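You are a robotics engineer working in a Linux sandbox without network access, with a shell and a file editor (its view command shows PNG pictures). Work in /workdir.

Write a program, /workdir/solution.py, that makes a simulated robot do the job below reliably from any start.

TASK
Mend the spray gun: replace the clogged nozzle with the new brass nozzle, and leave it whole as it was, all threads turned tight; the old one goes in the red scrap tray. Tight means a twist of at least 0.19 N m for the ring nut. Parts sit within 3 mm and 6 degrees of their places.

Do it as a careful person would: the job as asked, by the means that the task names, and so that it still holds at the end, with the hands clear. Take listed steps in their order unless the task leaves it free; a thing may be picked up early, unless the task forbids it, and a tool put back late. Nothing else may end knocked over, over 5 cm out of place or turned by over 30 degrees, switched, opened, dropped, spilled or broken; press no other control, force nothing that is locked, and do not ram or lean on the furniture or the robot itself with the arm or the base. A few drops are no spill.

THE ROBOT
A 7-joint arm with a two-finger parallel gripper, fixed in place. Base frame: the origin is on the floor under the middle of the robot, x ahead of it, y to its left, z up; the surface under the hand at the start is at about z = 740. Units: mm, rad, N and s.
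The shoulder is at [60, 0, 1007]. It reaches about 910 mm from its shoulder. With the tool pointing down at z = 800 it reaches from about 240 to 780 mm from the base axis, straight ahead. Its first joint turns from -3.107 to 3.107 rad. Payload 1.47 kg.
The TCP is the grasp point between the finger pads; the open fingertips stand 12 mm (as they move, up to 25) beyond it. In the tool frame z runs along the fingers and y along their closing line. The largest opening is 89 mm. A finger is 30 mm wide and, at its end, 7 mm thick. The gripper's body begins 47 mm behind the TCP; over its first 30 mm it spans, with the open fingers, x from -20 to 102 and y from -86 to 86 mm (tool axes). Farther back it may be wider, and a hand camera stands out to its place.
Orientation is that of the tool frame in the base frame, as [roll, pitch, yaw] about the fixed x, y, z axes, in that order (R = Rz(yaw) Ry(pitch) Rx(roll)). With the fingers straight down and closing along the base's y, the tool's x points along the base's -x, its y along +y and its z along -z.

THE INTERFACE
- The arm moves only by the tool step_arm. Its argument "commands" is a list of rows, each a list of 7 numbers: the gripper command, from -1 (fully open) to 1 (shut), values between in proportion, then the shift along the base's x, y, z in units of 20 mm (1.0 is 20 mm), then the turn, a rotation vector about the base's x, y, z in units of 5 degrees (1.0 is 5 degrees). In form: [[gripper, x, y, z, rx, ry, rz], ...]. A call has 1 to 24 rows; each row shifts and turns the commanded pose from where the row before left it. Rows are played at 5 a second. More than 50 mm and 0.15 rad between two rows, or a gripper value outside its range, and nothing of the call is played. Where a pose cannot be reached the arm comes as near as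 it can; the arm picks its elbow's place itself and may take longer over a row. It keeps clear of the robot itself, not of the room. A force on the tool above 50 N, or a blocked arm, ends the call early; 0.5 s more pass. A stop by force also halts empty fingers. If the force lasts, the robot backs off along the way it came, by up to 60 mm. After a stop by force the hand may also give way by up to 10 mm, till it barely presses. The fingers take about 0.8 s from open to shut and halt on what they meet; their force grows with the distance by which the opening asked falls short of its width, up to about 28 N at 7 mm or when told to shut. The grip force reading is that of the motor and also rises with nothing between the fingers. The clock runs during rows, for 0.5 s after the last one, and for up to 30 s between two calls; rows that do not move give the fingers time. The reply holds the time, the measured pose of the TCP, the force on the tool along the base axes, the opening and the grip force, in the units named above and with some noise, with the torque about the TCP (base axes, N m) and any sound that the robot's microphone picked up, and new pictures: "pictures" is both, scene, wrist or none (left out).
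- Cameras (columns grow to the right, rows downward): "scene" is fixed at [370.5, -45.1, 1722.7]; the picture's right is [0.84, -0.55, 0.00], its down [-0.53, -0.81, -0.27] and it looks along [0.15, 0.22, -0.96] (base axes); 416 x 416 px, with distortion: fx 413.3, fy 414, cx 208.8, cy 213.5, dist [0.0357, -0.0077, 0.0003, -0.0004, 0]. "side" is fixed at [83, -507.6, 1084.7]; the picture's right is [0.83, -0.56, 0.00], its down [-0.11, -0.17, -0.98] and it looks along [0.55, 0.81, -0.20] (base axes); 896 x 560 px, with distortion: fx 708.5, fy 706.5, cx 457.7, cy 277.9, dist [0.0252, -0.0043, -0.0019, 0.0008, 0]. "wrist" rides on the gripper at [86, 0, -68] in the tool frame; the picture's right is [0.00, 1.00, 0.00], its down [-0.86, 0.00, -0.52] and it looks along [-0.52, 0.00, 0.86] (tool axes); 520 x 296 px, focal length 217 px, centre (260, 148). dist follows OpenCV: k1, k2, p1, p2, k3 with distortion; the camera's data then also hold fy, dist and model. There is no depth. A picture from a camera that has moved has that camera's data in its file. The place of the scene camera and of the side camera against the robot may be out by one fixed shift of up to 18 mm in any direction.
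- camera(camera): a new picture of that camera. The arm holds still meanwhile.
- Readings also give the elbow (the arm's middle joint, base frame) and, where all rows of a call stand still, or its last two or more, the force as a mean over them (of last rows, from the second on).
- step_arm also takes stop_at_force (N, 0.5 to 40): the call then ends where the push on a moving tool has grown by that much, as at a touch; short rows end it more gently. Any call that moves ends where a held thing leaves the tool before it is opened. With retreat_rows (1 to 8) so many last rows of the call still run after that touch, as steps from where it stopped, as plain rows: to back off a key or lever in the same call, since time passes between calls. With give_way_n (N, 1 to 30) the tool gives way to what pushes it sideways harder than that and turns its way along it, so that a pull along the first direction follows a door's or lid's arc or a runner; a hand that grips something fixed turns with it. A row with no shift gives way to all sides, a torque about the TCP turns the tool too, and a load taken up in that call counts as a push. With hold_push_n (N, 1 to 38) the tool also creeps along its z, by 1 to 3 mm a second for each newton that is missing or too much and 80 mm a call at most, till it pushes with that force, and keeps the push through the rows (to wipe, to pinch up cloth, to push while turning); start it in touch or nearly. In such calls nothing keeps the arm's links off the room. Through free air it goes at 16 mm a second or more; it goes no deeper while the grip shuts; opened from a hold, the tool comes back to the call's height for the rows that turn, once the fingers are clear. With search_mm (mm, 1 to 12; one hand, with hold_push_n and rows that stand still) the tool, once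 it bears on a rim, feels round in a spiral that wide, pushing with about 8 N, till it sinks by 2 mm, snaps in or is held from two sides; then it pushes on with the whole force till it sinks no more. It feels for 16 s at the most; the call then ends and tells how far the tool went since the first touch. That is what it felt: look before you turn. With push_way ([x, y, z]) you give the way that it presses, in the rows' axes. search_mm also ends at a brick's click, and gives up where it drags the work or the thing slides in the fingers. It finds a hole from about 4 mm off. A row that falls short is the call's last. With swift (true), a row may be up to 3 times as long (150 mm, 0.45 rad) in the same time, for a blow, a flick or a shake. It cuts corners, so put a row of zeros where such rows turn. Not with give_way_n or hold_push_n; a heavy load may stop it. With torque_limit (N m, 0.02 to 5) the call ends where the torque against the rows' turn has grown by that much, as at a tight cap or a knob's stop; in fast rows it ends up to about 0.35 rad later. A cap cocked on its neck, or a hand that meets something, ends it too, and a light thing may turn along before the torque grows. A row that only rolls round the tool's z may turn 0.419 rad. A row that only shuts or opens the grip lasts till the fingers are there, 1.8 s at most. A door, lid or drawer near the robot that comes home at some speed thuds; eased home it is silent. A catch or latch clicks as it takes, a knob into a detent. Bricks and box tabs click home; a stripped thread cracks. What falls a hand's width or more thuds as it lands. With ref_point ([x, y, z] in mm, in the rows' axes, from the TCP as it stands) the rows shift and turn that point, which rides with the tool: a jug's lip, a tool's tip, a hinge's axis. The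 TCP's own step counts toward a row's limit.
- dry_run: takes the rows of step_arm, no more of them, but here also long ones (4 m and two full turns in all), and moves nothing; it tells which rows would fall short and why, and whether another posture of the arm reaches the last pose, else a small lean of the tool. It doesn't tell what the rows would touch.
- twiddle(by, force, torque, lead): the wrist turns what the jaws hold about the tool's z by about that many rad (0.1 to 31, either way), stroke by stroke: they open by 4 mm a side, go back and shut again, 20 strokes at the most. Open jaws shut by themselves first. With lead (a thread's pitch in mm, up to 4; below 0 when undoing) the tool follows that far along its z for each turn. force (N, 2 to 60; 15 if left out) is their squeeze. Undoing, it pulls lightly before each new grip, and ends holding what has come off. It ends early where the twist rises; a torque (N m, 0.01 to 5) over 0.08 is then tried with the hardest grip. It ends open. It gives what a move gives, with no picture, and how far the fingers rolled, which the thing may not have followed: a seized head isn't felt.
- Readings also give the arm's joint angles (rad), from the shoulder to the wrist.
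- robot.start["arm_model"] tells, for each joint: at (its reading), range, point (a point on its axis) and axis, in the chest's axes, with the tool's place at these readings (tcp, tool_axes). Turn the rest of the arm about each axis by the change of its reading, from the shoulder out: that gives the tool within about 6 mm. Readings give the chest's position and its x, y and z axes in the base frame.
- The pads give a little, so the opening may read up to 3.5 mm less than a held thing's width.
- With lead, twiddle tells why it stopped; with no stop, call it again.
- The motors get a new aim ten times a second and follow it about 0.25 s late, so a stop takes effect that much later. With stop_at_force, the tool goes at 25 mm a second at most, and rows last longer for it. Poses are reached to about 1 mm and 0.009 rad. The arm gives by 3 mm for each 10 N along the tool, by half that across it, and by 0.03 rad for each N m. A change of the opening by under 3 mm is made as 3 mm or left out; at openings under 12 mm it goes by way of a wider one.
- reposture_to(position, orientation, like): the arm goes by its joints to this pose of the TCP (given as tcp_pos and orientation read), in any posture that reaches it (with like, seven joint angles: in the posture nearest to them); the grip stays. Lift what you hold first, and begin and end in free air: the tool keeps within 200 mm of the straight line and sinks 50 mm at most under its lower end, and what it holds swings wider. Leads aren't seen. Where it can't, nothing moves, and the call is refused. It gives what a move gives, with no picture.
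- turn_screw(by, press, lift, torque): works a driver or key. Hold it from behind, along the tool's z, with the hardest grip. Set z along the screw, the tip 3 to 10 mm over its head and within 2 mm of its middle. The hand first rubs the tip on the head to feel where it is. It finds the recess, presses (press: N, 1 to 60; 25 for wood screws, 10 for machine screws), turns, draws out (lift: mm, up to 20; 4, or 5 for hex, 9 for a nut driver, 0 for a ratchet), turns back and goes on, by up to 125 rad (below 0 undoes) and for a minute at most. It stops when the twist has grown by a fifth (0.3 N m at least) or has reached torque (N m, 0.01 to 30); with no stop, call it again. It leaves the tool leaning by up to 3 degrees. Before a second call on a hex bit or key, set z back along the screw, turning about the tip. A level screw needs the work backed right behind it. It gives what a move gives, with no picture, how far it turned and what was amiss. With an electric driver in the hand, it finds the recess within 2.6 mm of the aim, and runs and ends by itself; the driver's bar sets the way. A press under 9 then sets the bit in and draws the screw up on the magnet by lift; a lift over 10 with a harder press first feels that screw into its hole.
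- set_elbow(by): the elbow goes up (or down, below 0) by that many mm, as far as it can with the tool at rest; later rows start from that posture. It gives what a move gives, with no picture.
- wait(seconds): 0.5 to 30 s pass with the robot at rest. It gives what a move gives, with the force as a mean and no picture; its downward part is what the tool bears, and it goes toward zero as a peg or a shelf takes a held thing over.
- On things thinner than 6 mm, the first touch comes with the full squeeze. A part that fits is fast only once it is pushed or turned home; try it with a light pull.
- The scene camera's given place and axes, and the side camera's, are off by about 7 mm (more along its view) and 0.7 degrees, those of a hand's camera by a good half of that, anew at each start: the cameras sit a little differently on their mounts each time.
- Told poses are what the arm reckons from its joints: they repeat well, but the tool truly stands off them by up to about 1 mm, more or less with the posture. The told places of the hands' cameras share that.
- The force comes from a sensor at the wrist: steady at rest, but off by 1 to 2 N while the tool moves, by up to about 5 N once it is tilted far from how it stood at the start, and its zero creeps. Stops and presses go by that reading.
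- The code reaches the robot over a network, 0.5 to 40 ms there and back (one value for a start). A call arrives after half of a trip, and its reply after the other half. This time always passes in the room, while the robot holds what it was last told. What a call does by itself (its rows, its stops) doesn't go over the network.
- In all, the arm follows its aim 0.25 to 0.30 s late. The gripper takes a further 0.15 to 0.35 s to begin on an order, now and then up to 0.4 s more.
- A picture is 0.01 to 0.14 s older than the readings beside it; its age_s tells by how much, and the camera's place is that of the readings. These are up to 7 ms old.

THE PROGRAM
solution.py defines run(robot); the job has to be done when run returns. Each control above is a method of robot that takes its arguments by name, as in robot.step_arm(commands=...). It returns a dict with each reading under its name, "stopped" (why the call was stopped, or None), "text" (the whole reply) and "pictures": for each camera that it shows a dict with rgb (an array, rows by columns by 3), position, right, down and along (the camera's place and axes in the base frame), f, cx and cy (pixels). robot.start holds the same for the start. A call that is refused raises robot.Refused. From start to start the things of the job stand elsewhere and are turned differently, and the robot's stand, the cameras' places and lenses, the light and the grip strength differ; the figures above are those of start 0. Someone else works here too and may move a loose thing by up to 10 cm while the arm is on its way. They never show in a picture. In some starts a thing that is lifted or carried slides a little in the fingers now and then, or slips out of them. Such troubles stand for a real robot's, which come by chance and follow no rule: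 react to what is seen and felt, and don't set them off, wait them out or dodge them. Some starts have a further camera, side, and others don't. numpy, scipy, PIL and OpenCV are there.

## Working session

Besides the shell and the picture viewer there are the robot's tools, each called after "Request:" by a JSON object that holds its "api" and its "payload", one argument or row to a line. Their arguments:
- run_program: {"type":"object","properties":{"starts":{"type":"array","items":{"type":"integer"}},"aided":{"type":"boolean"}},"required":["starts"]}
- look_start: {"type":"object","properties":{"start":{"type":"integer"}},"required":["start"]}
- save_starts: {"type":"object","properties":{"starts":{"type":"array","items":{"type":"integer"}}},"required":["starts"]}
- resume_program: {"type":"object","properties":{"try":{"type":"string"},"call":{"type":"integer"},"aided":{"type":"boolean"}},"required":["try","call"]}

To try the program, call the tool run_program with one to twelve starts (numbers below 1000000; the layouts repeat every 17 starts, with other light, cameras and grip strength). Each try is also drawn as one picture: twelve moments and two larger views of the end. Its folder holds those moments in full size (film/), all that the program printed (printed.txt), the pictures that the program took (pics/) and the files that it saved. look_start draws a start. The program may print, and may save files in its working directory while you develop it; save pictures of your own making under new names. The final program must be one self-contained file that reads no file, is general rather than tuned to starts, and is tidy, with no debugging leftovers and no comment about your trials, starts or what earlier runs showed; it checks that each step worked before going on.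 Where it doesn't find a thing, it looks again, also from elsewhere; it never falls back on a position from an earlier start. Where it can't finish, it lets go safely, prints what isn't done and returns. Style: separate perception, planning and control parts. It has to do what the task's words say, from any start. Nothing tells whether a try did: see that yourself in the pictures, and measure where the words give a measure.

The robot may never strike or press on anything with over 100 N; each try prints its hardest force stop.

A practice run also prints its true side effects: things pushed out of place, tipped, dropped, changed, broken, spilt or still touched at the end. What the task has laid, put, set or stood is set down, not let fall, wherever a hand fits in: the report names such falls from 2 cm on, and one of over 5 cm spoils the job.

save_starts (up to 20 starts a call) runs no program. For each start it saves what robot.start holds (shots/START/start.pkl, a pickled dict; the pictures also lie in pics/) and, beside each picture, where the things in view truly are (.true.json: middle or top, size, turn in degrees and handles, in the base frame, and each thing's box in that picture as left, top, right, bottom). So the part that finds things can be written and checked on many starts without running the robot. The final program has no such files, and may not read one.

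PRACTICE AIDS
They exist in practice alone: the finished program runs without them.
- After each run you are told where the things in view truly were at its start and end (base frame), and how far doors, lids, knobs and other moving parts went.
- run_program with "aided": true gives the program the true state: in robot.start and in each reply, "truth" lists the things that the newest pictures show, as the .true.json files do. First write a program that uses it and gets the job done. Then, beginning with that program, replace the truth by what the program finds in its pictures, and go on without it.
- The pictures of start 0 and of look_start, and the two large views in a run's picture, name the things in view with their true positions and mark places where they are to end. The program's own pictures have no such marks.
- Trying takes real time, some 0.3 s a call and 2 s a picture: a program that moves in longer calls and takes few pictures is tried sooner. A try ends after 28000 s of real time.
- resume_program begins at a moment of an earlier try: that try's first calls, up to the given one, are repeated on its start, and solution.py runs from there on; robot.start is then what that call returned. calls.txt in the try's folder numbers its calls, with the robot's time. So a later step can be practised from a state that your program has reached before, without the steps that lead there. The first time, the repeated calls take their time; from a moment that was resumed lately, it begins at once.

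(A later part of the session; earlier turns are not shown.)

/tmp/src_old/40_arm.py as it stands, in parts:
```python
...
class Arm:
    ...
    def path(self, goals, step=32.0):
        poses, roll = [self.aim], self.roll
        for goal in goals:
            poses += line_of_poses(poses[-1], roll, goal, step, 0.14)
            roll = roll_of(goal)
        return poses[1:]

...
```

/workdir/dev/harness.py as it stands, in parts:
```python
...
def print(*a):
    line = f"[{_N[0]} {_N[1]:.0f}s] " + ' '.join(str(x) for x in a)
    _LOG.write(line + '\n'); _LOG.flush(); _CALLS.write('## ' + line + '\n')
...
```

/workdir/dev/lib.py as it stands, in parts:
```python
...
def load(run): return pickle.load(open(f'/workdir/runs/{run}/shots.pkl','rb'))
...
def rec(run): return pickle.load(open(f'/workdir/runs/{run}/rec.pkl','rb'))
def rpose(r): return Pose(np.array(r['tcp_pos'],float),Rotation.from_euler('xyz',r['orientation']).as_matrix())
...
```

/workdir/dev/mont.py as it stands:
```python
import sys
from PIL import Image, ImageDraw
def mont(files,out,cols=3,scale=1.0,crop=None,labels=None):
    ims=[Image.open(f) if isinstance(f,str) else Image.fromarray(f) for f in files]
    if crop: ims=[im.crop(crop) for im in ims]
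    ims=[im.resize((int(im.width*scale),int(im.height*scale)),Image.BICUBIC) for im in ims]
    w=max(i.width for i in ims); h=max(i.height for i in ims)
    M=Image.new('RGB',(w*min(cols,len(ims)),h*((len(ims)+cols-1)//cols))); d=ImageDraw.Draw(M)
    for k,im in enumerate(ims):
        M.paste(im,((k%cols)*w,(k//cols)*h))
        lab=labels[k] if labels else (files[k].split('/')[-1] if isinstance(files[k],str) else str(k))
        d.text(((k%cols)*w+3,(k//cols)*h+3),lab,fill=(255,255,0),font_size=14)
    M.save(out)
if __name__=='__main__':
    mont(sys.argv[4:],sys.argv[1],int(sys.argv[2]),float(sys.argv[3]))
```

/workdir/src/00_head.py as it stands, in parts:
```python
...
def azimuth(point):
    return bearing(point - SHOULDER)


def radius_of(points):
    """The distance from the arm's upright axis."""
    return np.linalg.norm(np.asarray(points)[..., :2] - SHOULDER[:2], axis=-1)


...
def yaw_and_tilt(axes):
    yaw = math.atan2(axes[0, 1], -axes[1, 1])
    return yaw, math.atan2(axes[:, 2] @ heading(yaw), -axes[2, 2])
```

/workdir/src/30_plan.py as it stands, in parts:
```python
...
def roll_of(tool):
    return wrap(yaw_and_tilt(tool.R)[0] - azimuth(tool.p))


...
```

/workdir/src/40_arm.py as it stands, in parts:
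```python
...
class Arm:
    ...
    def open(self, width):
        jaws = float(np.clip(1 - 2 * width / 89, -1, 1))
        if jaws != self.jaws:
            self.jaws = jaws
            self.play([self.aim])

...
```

```bash
cd /workdir && grep -nE "^\[?(31[1-9]|32[0-4])\b" runs/021_start47/moves.txt | cut -c1-330 | head -30; sed -n '/^\[311 /,/^\[324 /p' runs/021_start47/log.txt | cut -c1-220; echo; grep -E " gun " runs/021_start47/log.txt | cut -c1-160
```

```text
401:311 step_arm n1 {'pictures': 'wrist'} t652.3 [414.4, 199.7, 845.2] [3.136, 0.002, 0.52] F[-0.1, 0.0, 0.3] M[0.01, -0.01, 0.0] w70.0 j7 2.529   brass [554.0, 237.0, 902.0] y-4.0 t0 | air c [554.0, 237.0, 914.0] y-60.0 t0 | ring  [415.0, 200.0, 751.0] y-4.0 t0 | clogg [604.0, -13.0, 762.0] y-83.0 t0 
404:312 step_arm n9 {} t657.8 [414.9, 200.6, 813.1] [3.136, 0.003, 1.223] F[-0.2, -0.1, 0.3] M[0.02, -0.03, 0.0] w70.0 j7 1.897   brass [554.0, 237.0, 902.0] y-4.0 t0 | air c [554.0, 237.0, 914.0] y-60.0 t0 | ring  [415.0, 200.0, 751.0] y-4.0 t0 | clogg [604.0, -13.0, 762.0] y-83.0 t0 
405:313 step_arm n1 {'pictures': 'wrist'} t658.6 [414.7, 200.8, 813.3] [3.136, 0.003, 1.223] F[-0.2, -0.1, 0.3] M[0.02, -0.02, 0.0] w70.0 j7 1.897   brass [554.0, 237.0, 902.0] y-4.0 t0 | air c [554.0, 237.0, 914.0] y-60.0 t0 | ring  [415.0, 200.0, 751.0] y-4.0 t0 | clogg [604.0, -13.0, 762.0] y-83.0 t0 
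407:314 step_arm n1 {} t659.5 [414.5, 200.4, 799.4] [3.136, 0.003, 1.223] F[0.1, -0.1, 0.3] M[0.01, 0.01, 0.0] w70.0 j7 1.878   brass [554.0, 237.0, 902.0] y-4.0 t0 | air c [554.0, 237.0, 914.0] y-60.0 t0 | ring  [415.0, 200.0, 751.0] y-4.0 t0 | clogg [604.0, -13.0, 762.0] y-83.0 t0 
408:315 step_arm n13 {'stop_at_force': 4.0} t662.7 [414.3, 200.2, 763.3] [3.136, 0.003, 1.223] F[-0.1, -0.1, 0.3] M[0.02, -0.03, 0.0] w70.0 j7 1.824   brass [554.0, 237.0, 902.0] y-4.0 t0 | air c [554.0, 237.0, 914.0] y-60.0 t0 | ring  [415.0, 200.0, 751.0] y-4.0 t0 | clogg [604.0, -13.0, 762.0] y-83.0 t0 
409:316 step_arm n1 {} t664.4 [414.5, 200.3, 763.4] [3.136, 0.003, 1.221] F[-0.1, -0.2, 0.2] M[0.02, -0.04, -0.01] w56.0 j7 1.824   brass [554.0, 237.0, 902.0] y-4.0 t0 | air c [554.0, 237.0, 914.0] y-60.0 t0 | ring  [415.0, 200.0, 751.0] y-4.0 t0 | clogg [604.0, -13.0, 762.0] y-83.0 t0 
410:317 step_arm n4 {} t665.7 [414.9, 200.5, 813.6] [3.138, 0.003, 1.223] F[-0.2, -0.1, -0.2] M[0.02, -0.03, 0.0] w56.0 j7 1.908   brass [554.0, 237.0, 902.0] y-4.0 t0 | air c [554.0, 237.0, 914.0] y-60.0 t0 | ring  [415.0, 200.0, 801.0] y-4.0 t0 | clogg [604.0, -13.0, 762.0] y-83.0 t0 
411:318 step_arm n16 {} t669.1 [532.8, 231.9, 997.8] [3.137, 0.003, 2.269] F[-0.3, 0.0, -0.3] M[0.01, -0.05, 0.0] w56.0 j7 1.196   brass [554.0, 237.0, 902.0] y-4.0 t0 | air c [554.0, 237.0, 914.0] y-60.0 t0 | ring  [533.0, 232.0, 985.0] y56.0 t0 | clogg [604.0, -13.0, 762.0] y-83.0 t0 
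412:319 step_arm n24 {} t670.7 [532.0, 231.6, 1002.5] [3.134, 0.005, 2.838] F[-0.2, -0.1, -0.1] M[0.02, -0.02, 0.0] w56.0 j7 0.724   brass [554.0, 237.0, 902.0] y-4.0 t0 | air c [554.0, 237.0, 914.0] y-60.0 t0 | ring  [532.0, 232.0, 990.0] y89.0 t0 | clogg [604.0, -13.0, 762.0] y-83.0 t0 
413:320 step_arm n21 {} t671.7 [531.7, 231.4, 1003.7] [3.134, 0.005, 3.056] F[-0.1, -0.2, 0.0] M[0.04, -0.03, -0.01] w56.0 j7 0.511   brass [554.0, 237.0, 902.0] y-4.0 t0 | air c [554.0, 237.0, 914.0] y-60.0 t0 | ring  [532.0, 231.0, 991.0] y101.0 t0 | clogg [604.0, -13.0, 762.0] y-83.0 t0 
415:321 step_arm n4 {} t673.0 [531.6, 230.9, 954.9] [3.133, 0.007, 3.054] F[0.0, -0.6, 2.6] M[0.06, -0.05, 0.0] w56.0 j7 0.417   brass [554.0, 237.0, 902.0] y-4.0 t0 | air c [554.0, 237.0, 914.0] y-60.0 t0 | ring  [532.0, 231.0, 942.0] y101.0 t2 | clogg [604.0, -13.0, 762.0] y-83.0 t0 
416:322 step_arm n4 {} t674.4 [531.7, 230.9, 1003.4] [3.137, 0.005, 3.055] F[-0.1, 0.0, -0.1] M[0.0, -0.02, -0.01] w56.0 j7 0.443   brass [554.0, 237.0, 902.0] y-4.0 t0 | air c [554.0, 237.0, 914.0] y-60.0 t0 | ring  [532.0, 231.0, 991.0] y101.0 t2 | clogg [604.0, -13.0, 762.0] y-83.0 t0 
418:323 step_arm n4 {} t675.8 [531.2, 231.0, 954.3] [3.135, 0.005, 3.056] F[-0.5, -0.4, 3.4] M[0.04, -0.05, 0.0] w56.0 j7 0.367   brass [554.0, 237.0, 902.0] y-4.0 t0 | air c [554.0, 237.0, 914.0] y-60.0 t0 | ring  [531.0, 231.0, 942.0] y101.0 t4 | clogg [604.0, -13.0, 762.0] y-83.0 t0 
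419:324 step_arm n4 {} t677.1 [531.5, 231.7, 1003.4] [3.136, 0.005, 3.054] F[0.0, -0.1, -0.2] M[0.03, -0.01, 0.0] w56.0 j7 0.408   brass [554.0, 237.0, 902.0] y-4.0 t0 | air c [554.0, 237.0, 914.0] y-60.0 t0 | ring  [531.0, 232.0, 991.0] y101.0 t4 | clogg [604.0, -13.0, 762.0] y-83.0 t0 
[311 652s] examine ring nut [414.7 200.  740.9] 0.54
[311 652s] located ring nut [415.  200.7 750.9] 1.7 -108
[313 659s] pick axial ring nut [ 0.2 -0.2  0. ] 0.42 0.71 0 69.5 [23.  0.]
[320 672s] the hand didn't get to its place; putting that right
[322 674s] the hand didn't get to its place; putting that right
[324 677s] the hand didn't get to its place; putting that right

[16 29s] gun [542.8 223.  740.5] [-0.3  0.4  0. ] -51.9 0.59
[18 33s] gun [543.  222.5 740.5] [ 0.2 -0.6  0. ] -51.7 0.51
[20 37s] gun [542.8 222.6 740.5] [-0.2  0.2  0. ] -51.9 0.47
[27 57s] gun [542.7 222.6 740.8] [-0.2 -0.1  0. ] -51.9 0.59
[87 172s] gun [542.5 222.8 740.8] [-0.6  0.3  0. ] -51.5 0.53
[111 223s] gun [542.6 222.8 740.8] [-0.5  0.3  0. ] -51.6 0.51
[219 446s] gun [542.  225.6 740.8] [-1.2  3.2  0. ] -50.9 0.13
[219 446s] the spray gun isn't where it was; looking for it
[221 449s] gun [554.  238.2 740.8] [-0.2  0.5  0. ] -59.1 0.5
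[240 489s] gun [553.9 237.9 740.8] [-0.1  0.3  0. ] -59.2 0.58
```

```bash
cd /workdir && cat > /tmp/a.py <<'E'
import pickle,sys
for run,ks in (('021_start45',(102,103,104,105)),('021_start47',(318,319,320,321))):
    R=pickle.load(open(f'/workdir/runs/{run}/rec.pkl','rb'))
    for k in ks:
        n,kw,r=R[k]; print(run,k,len(kw['commands']),'|',r['stopped'],'|',r['text'][:900].replace('\n',' ; '));print([x for x in r if x not in('snap','truth')] if k in(102,) else '')
E
python3 /tmp/a.py; sed -n '/^\[170 /,/^\[225 /p' runs/021_start47/log.txt | cut -c1-200
```

```text
021_start45 102 16 | None | t: 203.3 ; tcp_pos: [717.2, 170.9, 976.0] ; orientation: [3.139, 0.033, -0.134] ; force: [0.3, -0.2, -0.6] ; moment: [0.03, 0.02, -0.01] ; width: 46.0 ; finger_force: 0.1 ; joint angles: [0.232, 1.026, 0.077, 0.445, -0.056, 1.703, 0.401] ; elbow: [329.0, 68.1, 1114.2] ; out of reach, approached as far as the arm can: row 3 (row 3: the arm is stretched; short by 2.0 mm and 0.087 rad) ; joints allow a turn about the tool's z of: [2.618, -3.491] ; chest position: [-0.1, 0.3, 1007.0] ; chest axes: [[1.0, 0.0, 0.0], [0.0, 1.0, 0.0], [0.0, 0.0, 1.0]]
['stopped', 'text', 't', 'tcp_pos', 'orientation', 'force', 'moment', 'width', 'finger_force', 'joint angles', 'elbow', 'out of reach, approached as far as the arm can', "joints allow a turn about the tool's z of", 'chest position', 'chest axes', 'pictures']
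021_start45 103 4 | None | t: 204.8 ; tcp_pos: [701.1, 144.8, 1019.6] ; orientation: [3.14, 0.033, -0.134] ; force: [0.1, -0.3, -1.0] ; moment: [0.04, 0.03, 0.01] ; width: 46.0 ; finger_force: 0.1 ; joint angles: [0.208, 0.85, 0.031, 0.632, -0.014, 1.691, 0.361] ; elbow: [309.3, 53.7, 1160.9] ; joints allow a turn about the tool's z of: [2.793, -3.491] ; chest position: [-0.1, 0.3, 1007.0] ; chest axes: [[1.0, 0.0, -0.0001], [0.0, 1.0, 0.0], [0.0001, 0.0, 1.0]]

021_start45 104 24 | None | t: 210.2 ; tcp_pos: [705.9, 200.1, 1021.4] ; orientation: [2.738, -0.128, 2.597] ; force: [-0.3, -0.6, -0.4] ; moment: [0.12, -0.05, -0.01] ; width: 46.0 ; finger_force: 0.1 ; joint angles: [-0.194, 0.635, 0.588, 1.199, 0.03, 1.176, -2.32] ; elbow: [271.1, -12.0, 1217.0] ; joints allow a turn about the tool's z of: [5.585, -1.047] ; chest position: [-0.1, 0.3, 1007.0] ; chest axes: [[1.0, 0.0, 0.0], [0.0, 1.0, 0.0], [0.0, 0.0, 1.0]]

021_start45 105 5 | None | t: 211.9 ; tcp_pos: [724.6, 212.6, 970.5] ; orientation: [2.695, -0.15, 2.958] ; force: [0.1, -0.2, -0.7] ; moment: [0.08, 0.01, -0.01] ; width: 46.0 ; finger_force: 0.1 ; joint angles: [-0.101, 0.953, 0.623, 0.803, -0.031, 1.41, -2.648] ; elbow: [324.9, 3.8, 1142.0] ; joints allow a turn about the tool's z of: [5.934, -0.524] ; chest position: [-0.1, 0.3, 1007.0] ; chest axes: [[1.0, 0.0, 0.0], [0.0, 1.0, 0.0], [0.0, 0.0, 1.0]]

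021_start47 318 16 | None | t: 669.1 ; tcp_pos: [532.8, 231.9, 997.8] ; orientation: [3.137, 0.003, 2.269] ; force: [-0.3, 0.0, -0.3] ; moment: [0.01, -0.05, 0.0] ; width: 56.0 ; finger_force: 24.7 ; joint angles: [0.572, 0.937, -0.456, 0.592, -2.779, -1.653, 1.196] ; elbow: [294.1, 123.0, 1142.9] ; out of reach, approached as far as the arm can: row 14 (row 14: joint 6 at its end (1 is at the shoulder); short by 6.0 mm and 0.052 rad) ; joints allow a turn about the tool's z of: [1.92, -4.363] ; chest position: [0.0, 0.0, 1007.1] ; chest axes: [[1.0, -0.0001, 0.0], [0.0001, 1.0, 0.0], [0.0, 0.0, 1.0]]

021_start47 319 24 | None | t: 670.7 ; tcp_pos: [532.0, 231.6, 1002.5] ; orientation: [3.134, 0.005, 2.838] ; force: [-0.2, -0.1, -0.1] ; moment: [0.02, -0.02, 0.0] ; width: 56.0 ; finger_force: 24.7 ; joint angles: [0.485, 0.925, -0.124, 0.557, -3.04, -1.655, 0.724] ; elbow: [298.0, 117.9, 1142.2] ; out of reach, approached as far as the arm can: row 5 (row 5: joint 5, 6 at its end (1 is at the shoulder); short by 2.0 mm and 0.14 rad) ; joints allow a turn about the tool's z of: [2.443, -3.665] ; chest position: [0.0, 0.0, 1007.1] ; chest axes: [[1.0, 0.0, 0.0], [0.0, 1.0, 0.0], [0.0, 0.0, 1.0]]

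021_start47 320 21 | None | t: 671.7 ; tcp_pos: [531.7, 231.4, 1003.7] ; orientation: [3.134, 0.005, 3.056] ; force: [-0.1, -0.2, 0.0] ; moment: [0.04, -0.03, -0.01] ; width: 56.0 ; finger_force: 24.7 ; joint angles: [0.478, 0.934, -0.103, 0.536, -3.054, -1.667, 0.511] ; elbow: [299.0, 118.0, 1138.9] ; out of reach, approached as far as the arm can: row 2 (row 2: joint 5, 6 at its end (1 is at the shoulder); short by 1.0 mm and 0.07 rad) ; joints allow a turn about the tool's z of: [2.618, -3.491] ; chest position: [0.0, 0.0, 1007.1] ; chest axes: [[1.0, 0.0, 0.0], [0.0, 1.0, 0.0], [0.0, 0.0, 1.0]]

021_start47 321 4 | None | t: 673.0 ; tcp_pos: [531.6, 230.9, 954.9] ; orientation: [3.133, 0.007, 3.054] ; force: [0.0, -0.6, 2.6] ; moment: [0.06, -0.05, 0.0] ; width: 56.0 ; finger_force: 25.2 ; joint angles: [0.583, 0.824, -0.323, 0.899, -2.901, -1.438, 0.417] ; elbow: [277.1, 122.8, 1170.0] ; joints allow a turn about the tool's z of: [2.967, -3.491] ; chest position: [-0.1, 0.0, 1007.1] ; chest axes: [[1.0, 0.0, 0.0001], [0.0, 1.0, 0.0], [-0.0001, 0.0, 1.0]]
```

```bash
cd /workdir && cat > dev/t_short.py <<'E'
import pickle,sys,glob,os
import numpy as np
K='out of reach, approached as far as the arm can'
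for d in sorted(glob.glob('/workdir/runs/0*_start*')):
    if os.path.basename(d)[:3]<sys.argv[1] or not os.path.exists(d+'/rec.pkl'): continue
    R=pickle.load(open(d+'/rec.pkl','rb'))
    sh=[(k,r[K][:70]) for k,(n,kw,r) in enumerate(R) if K in r]
    J=np.array([r['joint angles'] for n,kw,r in R if 'joint angles' in r])
    flip=np.where(J[:,5]<0.15)[0]
    if sh or len(flip) or np.abs(J[:,4]).max()>1.3: print(os.path.basename(d),len(R),'short',len(sh),sh[:2],'flip',flip[:1],len(flip),'j5',J[:,4].min(),J[:,4].max(),'j6',J[:,5].min())
E
python3 dev/t_short.py 012; python3 - <<'E'
import pickle
R=pickle.load(open('/workdir/runs/021_start47/rec.pkl','rb'))
print(R[0][2]['arm_model'])
E
```

```text
012_start1 468 short 1 [(1, 'row 1')] flip [] 0 j5 -0.293 0.253 j6 0.572
014_start0 18 short 1 [(1, 'row 1')] flip [] 0 j5 -0.26 -0.136 j6 0.901
015_start0 221 short 1 [(1, 'row 1')] flip [] 0 j5 -0.26 0.311 j6 0.398
015_start1 195 short 1 [(1, 'row 1')] flip [] 0 j5 -0.286 0.365 j6 0.559
015_start5 238 short 1 [(1, 'row 1')] flip [] 0 j5 -0.3 0.443 j6 0.154
016_start2 217 short 1 [(1, 'row 1')] flip [] 0 j5 -0.6 0.288 j6 0.562
016_start3 192 short 1 [(1, 'row 1')] flip [] 0 j5 -0.492 0.246 j6 0.389
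016_start4 215 short 1 [(1, 'row 1')] flip [] 0 j5 -0.253 0.304 j6 0.449
016_start6 213 short 1 [(1, 'row 1')] flip [] 0 j5 -0.524 0.34 j6 0.449
016_start7 205 short 1 [(1, 'row 1')] flip [] 0 j5 -0.511 0.188 j6 0.445
016_start8 191 short 1 [(1, 'row 1')] flip [] 0 j5 -0.487 0.4 j6 0.478
017_start10 316 short 1 [(1, 'row 1')] flip [] 0 j5 -0.45 1.227 j6 0.595
017_start11 250 short 1 [(1, 'row 1')] flip [] 0 j5 -0.773 0.627 j6 0.283
017_start12 210 short 1 [(1, 'row 1')] flip [] 0 j5 -0.611 0.817 j6 0.621
017_start13 239 short 1 [(1, 'row 1')] flip [] 0 j5 -1.093 0.527 j6 0.414
017_start14 256 short 1 [(1, 'row 1')] flip [] 0 j5 -0.991 0.85 j6 0.503
017_start15 255 short 1 [(1, 'row 1')] flip [153] 3 j5 -0.824 0.14 j6 0.08
017_start16 324 short 1 [(1, 'row 1')] flip [] 0 j5 -1.145 1.625 j6 0.424
017_start17 209 short 1 [(1, 'row 1')] flip [] 0 j5 -0.346 0.503 j6 0.379
017_start18 244 short 1 [(1, 'row 1')] flip [] 0 j5 -1.042 0.983 j6 0.52
017_start19 229 short 1 [(1, 'row 1')] flip [] 0 j5 -0.668 0.925 j6 0.579
017_start20 162 short 1 [(1, 'row 1')] flip [] 0 j5 -0.773 0.497 j6 0.525
017_start9 286 short 1 [(1, 'row 1')] flip [139] 4 j5 -0.998 0.414 j6 -0.002
018_start21 172 short 1 [(1, 'row 1')] flip [] 0 j5 -0.744 0.606 j6 0.707
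018_start22 176 short 1 [(1, 'row 1')] flip [] 0 j5 -0.504 0.691 j6 0.457
018_start23 345 short 1 [(1, 'row 1')] flip [266] 7 j5 -1.136 2.4 j6 -0.817
018_start24 152 short 6 [(1, 'row 1'), (132, 'row 7 (row 7: joint 1 at its end (1 is at the shoulder); short by 10.0')] flip [] 0 j5 -1.143 0.496 j6 0.792
018_start25 165 short 1 [(1, 'row 1')] flip [] 0 j5 -0.51 0.503 j6 0.705
018_start26 161 short 1 [(1, 'row 1')] flip [] 0 j5 -0.412 0.489 j6 0.576
018_start27 300 short 6 [(1, 'row 1'), (140, 'row 1 (row 1: joint 1 at its end (1 is at the shoulder); short by 5.0 ')] flip [] 0 j5 -0.761 1.339 j6 0.813
018_start28 348 short 1 [(1, 'row 1')] flip [] 0 j5 -2.676 1.552 j6 0.457
018_start29 171 short 1 [(1, 'row 1')] flip [] 0 j5 -0.579 0.613 j6 0.771
018_start30 207 short 2 [(1, 'row 1'), (98, "row 13 (row 13: the arm would meet the robot's body; short by 0.0 mm a")] flip [] 0 j5 -0.792 0.738 j6 0.808
018_start31 254 short 1 [(1, 'row 1')] flip [] 0 j5 -0.431 1.571 j6 0.396
018_start32 303 short 1 [(1, 'row 1')] flip [] 0 j5 -0.862 1.009 j6 0.204
020_start103 186 short 1 [(1, 'row 1')] flip [] 0 j5 -0.215 0.639 j6 0.559
020_start33 190 short 1 [(1, 'row 1')] flip [] 0 j5 -0.223 0.302 j6 0.476
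020_start34 272 short 1 [(1, 'row 1')] flip [144] 13 j5 -1.028 0.77 j6 -0.091
020_start35 191 short 1 [(1, 'row 1')] flip [] 0 j5 -0.12 0.719 j6 0.567
020_start36 111 short 1 [(1, 'row 1')] flip [] 0 j5 -0.335 0.319 j6 0.565
020_start37 193 short 1 [(1, 'row 1')] flip [] 0 j5 -0.258 0.246 j6 0.393
020_start38 198 short 1 [(1, 'row 1')] flip [] 0 j5 -0.543 0.227 j6 0.454
020_start39 227 short 1 [(1, 'row 1')] flip [] 0 j5 -2.313 0.433 j6 0.236
021_start40 163 short 1 [(1, 'row 1')] flip [] 0 j5 -0.546 0.377 j6 0.649
021_start41 272 short 1 [(1, 'row 1')] flip [193] 2 j5 -1.019 1.67 j6 0.127
021_start42 289 short 1 [(1, 'row 1')] flip [] 0 j5 -0.693 0.953 j6 0.476
021_start43 315 short 1 [(1, 'row 1')] flip [] 0 j5 -0.426 0.792 j6 0.218
021_start44 267 short 1 [(1, 'row 1')] flip [] 0 j5 -1.232 0.867 j6 0.466
021_start45 123 short 2 [(1, 'row 1'), (102, 'row 3 (row 3: the arm is stretched; short by 2.0 mm and 0.087 rad)')] flip [] 0 j5 -0.272 0.36 j6 0.656
021_start46 235 short 1 [(1, 'row 1')] flip [] 0 j5 -1.223 0.489 j6 0.703
021_start47 359 short 4 [(1, 'row 1'), (318, 'row 14 (row 14: joint 6 at its end (1 is at the shoulder); short by 6.')] flip [150] 97 j5 -3.054 0.567 j6 -1.674
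021_start48 516 short 1 [(1, 'row 1')] flip [] 0 j5 -1.555 0.648 j6 0.384
021_start49 242 short 1 [(1, 'row 1')] flip [] 0 j5 -1.091 1.473 j6 0.543
021_start50 238 short 1 [(1, 'row 1')] flip [] 0 j5 -0.571 0.473 j6 0.525
021_start51 234 short 1 [(1, 'row 1')] flip [] 0 j5 -0.848 0.469 j6 0.4
{'at': [1.22557, -0.21066, 0.01658, 1.68721, 0.00332, 1.66487, -1.89979], 'range': [[-3.05433, 3.05433], [-2.02458, 2.05949], [-3.05433, 3.05433], [-0.05236, 3.15905], [-3.05433, 3.05433], [-1.65806, 3.10669], [-3.05433, 3.05433]], 'point': [[60.0, 0.0, 0.0], [60.0, 0.0, 0.0], [39.3, -57.7, 286.5], [55.8, -9.1, 297.5], [163.3, 306.9, 406.9], [163.3, 306.9, 406.9], [187.8, 378.8, 309.9]], 'axis': [[0.0, 0.0, 1.0], [-0.941, 0.3384, 0.0], [-0.0708, -0.1968, 0.9779], [-0.9464, 0.3231, -0.0035], [0.3214, 0.9423, 0.0941], [-0.9465, 0.3228, -0.0001], [0.0001, 0.0002, -1.0]], 'slides': [False, False, False, False, False, False, False], 'tcp': [187.8, 378.8, 160.1], 'tool_axes': [[-1.0, -0.0002, -0.0001], [-0.0002, 1.0, 0.0002], [0.0001, 0.0002, -1.0]]}
```

```bash
cd /workdir && cat dev/lib.py | head -40; cat > dev/t_post.py <<'E'
import sys; sys.path.insert(0,'/workdir/dev')
from lib import *
run,lo,hi=sys.argv[1],int(sys.argv[2]),int(sys.argv[3])
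R=rec(run)
for k in range(lo,hi):
    n,kw,r=R[k]
    if 'joint angles' not in r or len(kw.get('commands',[0,0]))<2: continue
    P=rpose(r); print(k,len(kw.get('commands',[])),np.round(P.p),'rad',round(radius_of(P.p)),'az',round(azimuth(P.p),2),'roll',round(roll_of(P),2),'tilt',round(math.degrees(yaw_and_tilt(P.R)[1])),r['joint angles'],'el',round(r['elbow'][2]),r.get('out of reach, approached as far as the arm can','')[:60])
E
python3 dev/t_post.py 021_start47 140 222
```

```text
import glob,pickle,sys,os,time,json
sys.path.insert(0,'/workdir/dev')
from mont import mont
for _f in sorted(glob.glob('/workdir/src/*.py')):
    exec(compile(open(_f).read(),_f,'exec'))
dbg=print
def view_of(s):
    r=s['read']
    if s['cam']!='wrist': return View(s['pic'])
    return View(s['pic'],Pose(np.array(r['tcp_pos'],float),Rotation.from_euler('xyz',r['orientation']).as_matrix()),r['width'])
def load(run): return pickle.load(open(f'/workdir/runs/{run}/shots.pkl','rb'))
def tru(S,name):
    for s in (S if isinstance(S,list) else [S]):
        for t in s['truth'] or []:
            if t['name']==name: return t
SURVEYS=[os.path.basename(p) for p in sorted(glob.glob('/workdir/runs/00[78]_*'))]
np.set_printoptions(precision=2,suppress=True,linewidth=170)
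def overlay(v,items,scale=4,size=(130,110),centre=None,gamma=0.7,screens=()):
    """crop around first item with the outlines drawn"""
    E=[EdgeEvidence(m,p,v,screens,3) for m,p in items]
    c=centre if centre is not None else (E[0].pixels.min(0)+E[0].pixels.max(0))/2 if len(E[0].pixels) else v.size/2
    o=np.array(c)-np.array(size)/2
    M=np.array([[scale,0,-o[0]*scale],[0,scale,-o[1]*scale]],float)
    im=cv2.warpAffine(v.rgb,M,(int(size[0]*scale),int(size[1]*scale)),flags=cv2.INTER_CUBIC)
    im=np.ascontiguousarray((255*(np.clip(im,0,255)/255)**gamma).astype(np.uint8))
    for e in E:
        for q,s in zip(e.pixels,e.support()):
            cv2.circle(im,tuple(int(round(x)) for x in (q-o)*scale),1,(0,255,0) if s>0.3 else (255,0,255),-1)
    return im
def mount_of(run):
    C=pickle.load(open('/workdir/dev/calib.pkl','rb')); st=run.split('_')[1]
    for (r,n),(p,R,z,_) in C.items():
        if r.split('_')[1]==st and n==11: return Pose(p,R),z
def tpose(t,z=740):
    h=t['size'][2]
    return Pose.upright(np.array(t['centre'])-[0,0,h/2-(z-740)],math.radians(t['yaw']))
def rec(run): return pickle.load(open(f'/workdir/runs/{run}/rec.pkl','rb'))
def rpose(r): return Pose(np.array(r['tcp_pos'],float),Rotation.from_euler('xyz',r['orientation']).as_matrix())
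def rview(r,mount=None):
    v=View(r['pictures']['wrist'],rpose(r),r['width'])
140 13 [539. 409. 767.] rad 630 az 0.71 roll -0.26 tilt 0 [0.564, 0.789, 0.187, 1.499, -0.18, 0.869, 0.363] el 1177 
142 4 [538. 409. 818.] rad 629 az 0.71 roll -0.26 tilt 0 [0.559, 0.707, 0.199, 1.482, -0.162, 0.967, 0.353] el 1196 
143 10 [440. 500. 798.] rad 628 az 0.92 roll 0.57 tilt 0 [0.616, 0.766, 0.405, 1.497, -0.351, 0.944, -0.367] el 1185 
144 13 [440. 501. 767.] rad 629 az 0.92 roll 0.57 tilt 0 [0.627, 0.817, 0.387, 1.501, -0.37, 0.89, -0.356] el 1172 
146 4 [440. 500. 817.] rad 628 az 0.92 roll 0.57 tilt 0 [0.611, 0.735, 0.414, 1.492, -0.337, 0.981, -0.375] el 1192 
147 3 [440. 501. 846.] rad 629 az 0.92 roll 0.57 tilt 0 [0.607, 0.698, 0.426, 1.464, -0.319, 1.042, -0.386] el 1201 
149 15 [440. 501. 846.] rad 629 az 0.92 roll -1.13 tilt 0 [0.836, 0.663, 0.113, 1.459, -0.08, 1.026, 1.173] el 1206 
151 24 [436. 444. 794.] rad 582 az 0.87 roll 0.6 tilt 60 [0.501, 0.84, -0.024, 2.03, -1.147, -0.927, 0.297] el 1164 
154 12 [440. 486. 768.] rad 617 az 0.91 roll 0.56 tilt 60 [0.538, 0.953, 0.024, 1.89, -1.091, -0.866, 0.297] el 1134 
156 4 [436. 443. 793.] rad 581 az 0.87 roll 0.6 tilt 60 [0.506, 0.838, -0.03, 2.035, -1.141, -0.93, 0.293] el 1164 
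157 14 [442. 443. 801.] rad 585 az 0.86 roll 0.61 tilt -35 [0.778, 1.244, 0.628, 0.677, -0.808, 1.925, -0.314] el 1061 
158 13 [442. 443. 771.] rad 585 az 0.86 roll 0.61 tilt -35 [0.775, 1.283, 0.616, 0.691, -0.806, 1.874, -0.3] el 1049 
160 3 [428. 452. 811.] rad 582 az 0.89 roll 0.58 tilt -35 [0.808, 1.23, 0.618, 0.668, -0.782, 1.944, -0.3] el 1065 
161 8 [440. 426. 846.] rad 571 az 0.84 roll 0.59 tilt 0 [0.075, 0.698, 0.942, 1.744, -0.649, 1.042, -0.176] el 1212 
163 15 [440. 426. 846.] rad 571 az 0.84 roll -1.12 tilt 0 [0.291, 0.565, 0.649, 1.756, -0.405, 0.962, 1.381] el 1232 
165 3 [441. 424. 830.] rad 570 az 0.84 roll -1.19 tilt 0 [0.309, 0.581, 0.618, 1.773, -0.41, 0.923, 1.454] el 1228 
168 13 [441. 424. 780.] rad 570 az 0.84 roll -1.19 tilt 0 [0.347, 0.667, 0.562, 1.789, -0.464, 0.824, 1.485] el 1210 
170 4 [441. 424. 830.] rad 570 az 0.84 roll -1.19 tilt 0 [0.323, 0.579, 0.602, 1.772, -0.398, 0.922, 1.445] el 1229 
171 7 [441. 424. 944.] rad 570 az 0.84 roll -1.19 tilt 0 [0.271, 0.436, 0.689, 1.639, -0.295, 1.173, 1.381] el 1255 
174 6 [441. 425. 845.] rad 570 az 0.84 roll -1.19 tilt 0 [0.314, 0.552, 0.616, 1.765, -0.38, 0.948, 1.436] el 1234 
176 15 [441. 424. 845.] rad 570 az 0.84 roll 0.51 tilt 0 [0.079, 0.688, 0.929, 1.751, -0.641, 1.033, -0.105] el 1214 
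178 7 [484. 572. 845.] rad 712 az 0.93 roll 0.51 tilt 0 [0.689, 1.189, 0.74, 0.679, -0.689, 1.428, -0.312] el 1080 
180 15 [485. 572. 846.] rad 712 az 0.93 roll -1.19 tilt 0 [0.737, 1.166, 0.59, 0.663, -0.546, 1.41, 1.349] el 1082 
182 13 [490. 574. 820.] rad 717 az 0.93 roll 0.32 tilt 1 [0.702, 1.223, 0.691, 0.672, -0.661, 1.377, -0.127] el 1069 
183 2 [489. 574. 817.] rad 716 az 0.93 roll 0.32 tilt 0 [0.709, 1.234, 0.688, 0.654, -0.66, 1.384, -0.133] el 1066 
186 12 [492. 578. 768.] rad 722 az 0.93 roll 0.32 tilt 0 [0.738, 1.332, 0.658, 0.597, -0.663, 1.328, -0.147] el 1036 
188 4 [489. 574. 818.] rad 716 az 0.93 roll 0.32 tilt 0 [0.709, 1.223, 0.668, 0.668, -0.641, 1.375, -0.134] el 1068 
189 7 [439. 451. 798.] rad 589 az 0.87 roll 0.9 tilt 0 [0.136, 0.855, 0.932, 1.684, -0.801, 1.011, -0.424] el 1176 
190 13 [440. 451. 768.] rad 590 az 0.87 roll 0.9 tilt 0 [0.162, 0.899, 0.885, 1.686, -0.836, 0.96, -0.405] el 1163 
192 4 [440. 450. 818.] rad 589 az 0.87 roll 0.9 tilt 0 [0.129, 0.819, 0.946, 1.676, -0.757, 1.044, -0.45] el 1185 
193 3 [440. 451. 846.] rad 590 az 0.87 roll 0.9 tilt 0 [0.119, 0.778, 0.974, 1.655, -0.716, 1.093, -0.471] el 1195 
195 15 [440. 450. 846.] rad 589 az 0.87 roll -0.8 tilt 0 [0.312, 0.642, 0.689, 1.663, -0.468, 1.009, 1.089] el 1218 
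197 20 [433. 485. 812.] rad 612 az 0.92 roll 0.85 tilt -32 [0.838, 1.18, 0.593, 0.756, -0.838, 1.803, -0.52] el 1078 
200 13 [439. 459. 770.] rad 595 az 0.88 roll 0.89 tilt -32 [0.705, 1.14, 0.653, 1.007, -0.888, 1.674, -0.436] el 1091 
202 4 [432. 485. 812.] rad 612 az 0.92 roll 0.85 tilt -32 [0.826, 1.187, 0.63, 0.756, -0.869, 1.812, -0.511] el 1077 
203 24 [451. 166. 862.] rad 425 az 0.4 roll -0.67 tilt 25 [-0.511, -0.241, 1.0, 2.653, -0.319, 0.311, 1.063] el 1298 
204 15 [461.  -6. 798.] rad 401 az -0.02 roll -1.36 tilt 56 [-1.477, -0.913, 1.936, 2.449, -0.154, 0.635, 2.005] el 1171 
205 13 [461.  -6. 768.] rad 401 az -0.01 roll -1.36 tilt 56 [-1.546, -0.958, 2.028, 2.428, -0.138, 0.59, 2.049] el 1156 
207 4 [452.  34. 796.] rad 394 az 0.09 roll -1.46 tilt 56 [-1.415, -0.901, 1.965, 2.395, -0.129, 0.742, 2.044] el 1173 
208 12 [465. -24. 846.] rad 406 az -0.06 roll -1.46 tilt 0 [-1.326, -0.049, 1.267, 2.44, 0.072, 0.723, 1.401] el 1300 
210 15 [465. -24. 846.] rad 406 az -0.06 roll 0.24 tilt 0 [-1.133, -0.04, 1.075, 2.447, 0.045, 0.712, -0.272] el 1301 
212 3 [465. -23. 829.] rad 405 az -0.06 roll 0.24 tilt 0 [-1.131, 0.044, 1.075, 2.461, -0.07, 0.66, -0.18] el 1299 
215 12 [466. -23. 779.] rad 406 az -0.06 roll 0.24 tilt 0 [-1.026, 0.272, 0.934, 2.466, -0.436, 0.552, 0.086] el 1281 
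217 4 [466. -23. 829.] rad 406 az -0.06 roll 0.24 tilt 0 [-1.182, 0.049, 1.126, 2.459, -0.079, 0.661, -0.175] el 1299 
218 15 [543. 223. 973.] rad 532 az 0.43 roll 0.24 tilt 0 [-0.565, 0.431, 1.18, 1.761, -0.422, 1.232, 0.056] el 1265 
220 3 [554. 237. 973.] rad 548 az 0.45 roll 0.24 tilt 0 [-0.475, 0.489, 1.134, 1.686, -0.464, 1.264, 0.072] el 1255 
```

```bash
cd /workdir && cat > dev/t_gun.py <<'E'
import sys; sys.path.insert(0,'/workdir/dev')
from lib import *
R=rec(sys.argv[1]); last=None
for k,(n,kw,r) in enumerate(R):
    T=[t for t in (r.get('truth') or []) if 'gun' in t['name']]
    if T:
        c=(tuple(T[0]['centre']),T[0]['yaw'])
        if last is None or np.abs(np.subtract(c[0],last[0])).max()>2 or abs(c[1]-last[1])>1: print(k,T[0]['name'],c,r.get('tcp_pos'),r.get('force')); last=c
E
python3 dev/t_gun.py 021_start47; python3 dev/t_post.py 021_start47 218 325 | cut -c1-150
```

```text
0 plaster spray gun ((568.0, 190.0, 818.0), -52.0) [187.7, 378.8, 1167.2] [0.0, 0.0, 0.0]
154 plaster spray gun ((574.0, 202.0, 818.0), -59.0) [440.2, 486.2, 768.0] [-0.1, 0.4, -0.1]
218 15 [543. 223. 973.] rad 532 az 0.43 roll 0.24 tilt 0 [-0.565, 0.431, 1.18, 1.761, -0.422, 1.232, 0.056] el 1265 
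220 3 [554. 237. 973.] rad 548 az 0.45 roll 0.24 tilt 0 [-0.475, 0.489, 1.134, 1.686, -0.464, 1.264, 0.072] el 1255 
223 18 [554. 239. 934.] rad 549 az 0.45 roll 0.24 tilt 1 [-0.457, 0.52, 1.107, 1.765, -0.538, 1.169, 0.126] el 1250 
224 5 [554. 239. 934.] rad 549 az 0.45 roll 0.24 tilt 1 [-0.457, 0.518, 1.105, 1.766, -0.536, 1.168, 0.124] el 1250 
225 2 [553. 238. 923.] rad 548 az 0.45 roll 0.24 tilt 0 [-0.449, 0.529, 1.091, 1.78, -0.545, 1.15, 0.131] el 1248 
228 16 [554. 238. 972.] rad 548 az 0.45 roll -1.48 tilt 0 [-0.255, 0.361, 0.831, 1.688, -0.284, 1.218, 1.674] el 1268 
230 15 [554. 238. 973.] rad 548 az 0.45 roll 0.22 tilt 0 [-0.464, 0.492, 1.129, 1.677, -0.468, 1.274, 0.091] el 1255 
233 23 [415. 325. 823.] rad 481 az 0.74 roll 2.23 tilt 0 [-0.478, 0.864, 1.374, 2.107, -0.998, 1.093, -1.553] el 1190 
236 12 [415. 324. 772.] rad 481 az 0.74 roll 2.23 tilt 0 [-0.405, 0.915, 1.243, 2.117, -1.094, 1.005, -1.508] el 1172 
238 4 [414. 324. 823.] rad 481 az 0.74 roll 2.22 tilt 0 [-0.475, 0.845, 1.365, 2.11, -0.981, 1.079, -1.56] el 1193 
239 12 [555. 237. 973.] rad 549 az 0.45 roll 1.68 tilt 0 [-0.576, 0.702, 1.382, 1.655, -0.702, 1.386, -1.223] el 1224 
242 17 [554. 238. 928.] rad 548 az 0.45 roll 1.67 tilt 0 [-0.571, 0.731, 1.328, 1.737, -0.744, 1.286, -1.19] el 1217 
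245 24 [554. 238. 973.] rad 548 az 0.45 roll -1.35 tilt 0 [-0.244, 0.353, 0.812, 1.691, -0.267, 1.213, 1.531] el 1270 
246 2 [554. 238. 973.] rad 548 az 0.45 roll -1.48 tilt 0 [-0.225, 0.344, 0.785, 1.693, -0.255, 1.21, 1.658] el 1270 
248 15 [554. 238. 973.] rad 548 az 0.45 roll 0.21 tilt 0 [-0.447, 0.471, 1.096, 1.682, -0.436, 1.258, 0.079] el 1257 
251 12 [416. 150. 814.] rad 386 az 0.4 roll 0.3 tilt 0 [-1.192, -0.14, 1.609, 2.532, 0.239, 0.623, -0.475] el 1297 
254 13 [417. 150. 764.] rad 387 az 0.4 roll 0.3 tilt 0 [-1.651, -0.319, 2.119, 2.524, 0.567, 0.52, -0.712] el 1277 
256 4 [417. 149. 814.] rad 386 az 0.4 roll 0.3 tilt 0 [-1.203, -0.113, 1.614, 2.536, 0.194, 0.609, -0.445] el 1298 
257 16 [491. 197. 998.] rad 474 az 0.43 roll 1.21 tilt 0 [-0.614, -0.009, 1.038, 1.957, 0.01, 1.189, -1.218] el 1300 
260 22 [553. 238. 973.] rad 548 az 0.45 roll -1.48 tilt 0 [-0.197, 0.34, 0.754, 1.689, -0.239, 1.213, 1.644] el 1270 
262 15 [553. 238. 973.] rad 548 az 0.45 roll 0.22 tilt 0 [-0.408, 0.442, 1.038, 1.682, -0.394, 1.25, 0.044] el 1261 
264 5 [491. 197. 971.] rad 474 az 0.43 roll 0.22 tilt 0 [-0.745, 0.045, 1.192, 2.011, -0.052, 1.121, -0.18] el 1299 
266 15 [491. 197. 971.] rad 474 az 0.43 roll -1.48 tilt 0 [-0.618, 0.03, 1.052, 2.012, -0.021, 1.117, 1.496] el 1299 
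268 24 [457. 172. 857.] rad 432 az 0.41 roll 0.11 tilt 55 [0.761, 0.267, -0.52, 2.915, -0.351, -1.005, 0.145] el 1278 
269 2 [457. 172. 800.] rad 433 az 0.41 roll 0.12 tilt 55 [0.74, 0.606, -0.461, 2.824, -0.298, -1.248, 0.213] el 1221 
272 13 [491. 192. 772.] rad 472 az 0.42 roll 0.11 tilt 55 [0.716, 0.733, -0.403, 2.662, -0.26, -1.213, 0.246] el 1193 
274 4 [455. 172. 800.] rad 431 az 0.41 roll 0.11 tilt 55 [0.726, 0.6, -0.445, 2.831, -0.295, -1.25, 0.201] el 1222 
275 20 [420. 141. 799.] rad 386 az 0.37 roll 1.72 tilt 55 [0.129, 0.958, -0.311, 1.696, -2.187, -1.449, 0.293] el 1135 
276 13 [420. 141. 772.] rad 386 az 0.37 roll 1.72 tilt 55 [0.117, 1.026, -0.3, 1.665, -2.173, -1.426, 0.265] el 1116 
278 4 [440. 106. 800.] rad 395 az 0.27 roll 1.82 tilt 55 [0.073, 1.025, -0.34, 1.56, -2.217, -1.531, 0.307] el 1117 
279 11 [414. 150. 846.] rad 384 az 0.4 roll 1.82 tilt 0 [0.843, 0.405, -0.567, 1.95, -2.855, -0.86, 1.044] el 1259 
281 15 [414. 150. 846.] rad 385 az 0.4 roll 0.12 tilt 0 [1.171, 0.557, -1.03, 1.977, -2.553, -0.941, 2.463] el 1242 
283 15 [409. 184. 809.] rad 395 az 0.48 roll 1.09 tilt -33 [1.363, 1.087, -1.044, 1.576, -2.74, -1.213, 1.876] el 1120 
286 13 [409. 158. 767.] rad 383 az 0.42 roll 1.15 tilt -33 [1.34, 1.124, -1.012, 1.66, -2.704, -1.094, 1.845] el 1108 
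288 4 [409. 184. 809.] rad 395 az 0.48 roll 1.09 tilt -33 [1.368, 1.094, -1.059, 1.578, -2.726, -1.215, 1.866] el 1119 
289 14 [414. 184. 806.] rad 399 az 0.48 roll 1.09 tilt 57 [0.218, 0.742, -0.394, 2.251, -1.693, -1.267, 0.169] el 1190 
290 13 [415. 184. 776.] rad 400 az 0.48 roll 1.09 tilt 57 [0.194, 0.831, -0.363, 2.224, -1.653, -1.26, 0.106] el 1168 
292 4 [415. 142. 804.] rad 382 az 0.38 roll 1.18 tilt 56 [0.143, 0.77, -0.433, 2.224, -1.772, -1.312, 0.143] el 1184 
293 12 [415. 201. 846.] rad 408 az 0.51 roll 1.19 tilt 0 [1.094, 0.536, -0.787, 1.859, -2.681, -0.934, 1.538] el 1240 
295 15 [415. 200. 846.] rad 407 az 0.51 roll -0.51 tilt 0 [1.353, 0.791, -1.237, 1.902, -2.3, -1.107, 2.908] el 1201 
298 21 [417. 243. 820.] rad 432 az 0.6 roll 0.96 tilt -33 [1.257, 1.136, -0.906, 1.264, -2.81, -1.382, 2.047] el 1101 
301 13 [417. 214. 778.] rad 416 az 0.54 roll 1.02 tilt -33 [1.283, 1.176, -0.941, 1.396, -2.742, -1.257, 1.984] el 1091 
303 4 [417. 242. 820.] rad 431 az 0.59 roll 0.97 tilt -33 [1.281, 1.162, -0.972, 1.272, -2.751, -1.391, 2.004] el 1096 
304 17 [420. 191. 796.] rad 408 az 0.49 roll 1.6 tilt 57 [0.236, 0.984, -0.326, 1.693, -2.073, -1.454, 0.309] el 1128 
305 13 [420. 191. 766.] rad 407 az 0.49 roll 1.6 tilt 57 [0.223, 1.058, -0.312, 1.66, -2.058, -1.428, 0.278] el 1107 
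307 4 [440. 154. 794.] rad 410 az 0.38 roll 1.7 tilt 57 [0.131, 1.037, -0.297, 1.571, -2.149, -1.492, 0.339] el 1113 
308 11 [415. 200. 845.] rad 407 az 0.51 roll 1.7 tilt 0 [0.99, 0.494, -0.641, 1.855, -2.777, -0.906, 1.105] el 1245 
310 15 [414. 200. 845.] rad 407 az 0.51 roll 0.01 tilt 0 [1.262, 0.66, -1.059, 1.885, -2.466, -1.011, 2.531] el 1223 
312 9 [415. 201. 813.] rad 408 az 0.51 roll 0.71 tilt 0 [1.129, 0.63, -0.855, 1.894, -2.545, -0.895, 1.897] el 1223 
315 13 [414. 200. 763.] rad 407 az 0.51 roll 0.71 tilt 0 [1.066, 0.707, -0.78, 1.922, -2.459, -0.799, 1.824] el 1206 
317 4 [415. 200. 814.] rad 408 az 0.51 roll 0.71 tilt 0 [1.121, 0.621, -0.843, 1.894, -2.557, -0.892, 1.908] el 1225 
318 16 [533. 232. 998.] rad 527 az 0.46 roll 1.81 tilt 0 [0.572, 0.937, -0.456, 0.592, -2.779, -1.653, 1.196] el 1143 row 14 (row 14: joint 6 at its e
319 24 [ 532.  232. 1002.] rad 526 az 0.46 roll 2.38 tilt 0 [0.485, 0.925, -0.124, 0.557, -3.04, -1.655, 0.724] el 1142 row 5 (row 5: joint 5, 6 at it
320 21 [ 532.  231. 1004.] rad 525 az 0.46 roll 2.6 tilt 0 [0.478, 0.934, -0.103, 0.536, -3.054, -1.667, 0.511] el 1139 row 2 (row 2: joint 5, 6 at it
321 4 [532. 231. 955.] rad 525 az 0.46 roll 2.6 tilt 0 [0.583, 0.824, -0.323, 0.899, -2.901, -1.438, 0.417] el 1170 
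322 4 [ 532.  231. 1003.] rad 525 az 0.46 roll 2.6 tilt 0 [0.536, 0.929, -0.339, 0.567, -2.868, -1.662, 0.443] el 1143 
323 4 [531. 231. 954.] rad 525 az 0.46 roll 2.6 tilt 0 [0.634, 0.841, -0.454, 0.901, -2.803, -1.452, 0.367] el 1167 
324 4 [ 532.  232. 1003.] rad 525 az 0.46 roll 2.6 tilt 0 [0.569, 0.941, -0.468, 0.567, -2.763, -1.674, 0.408] el 1142 
```

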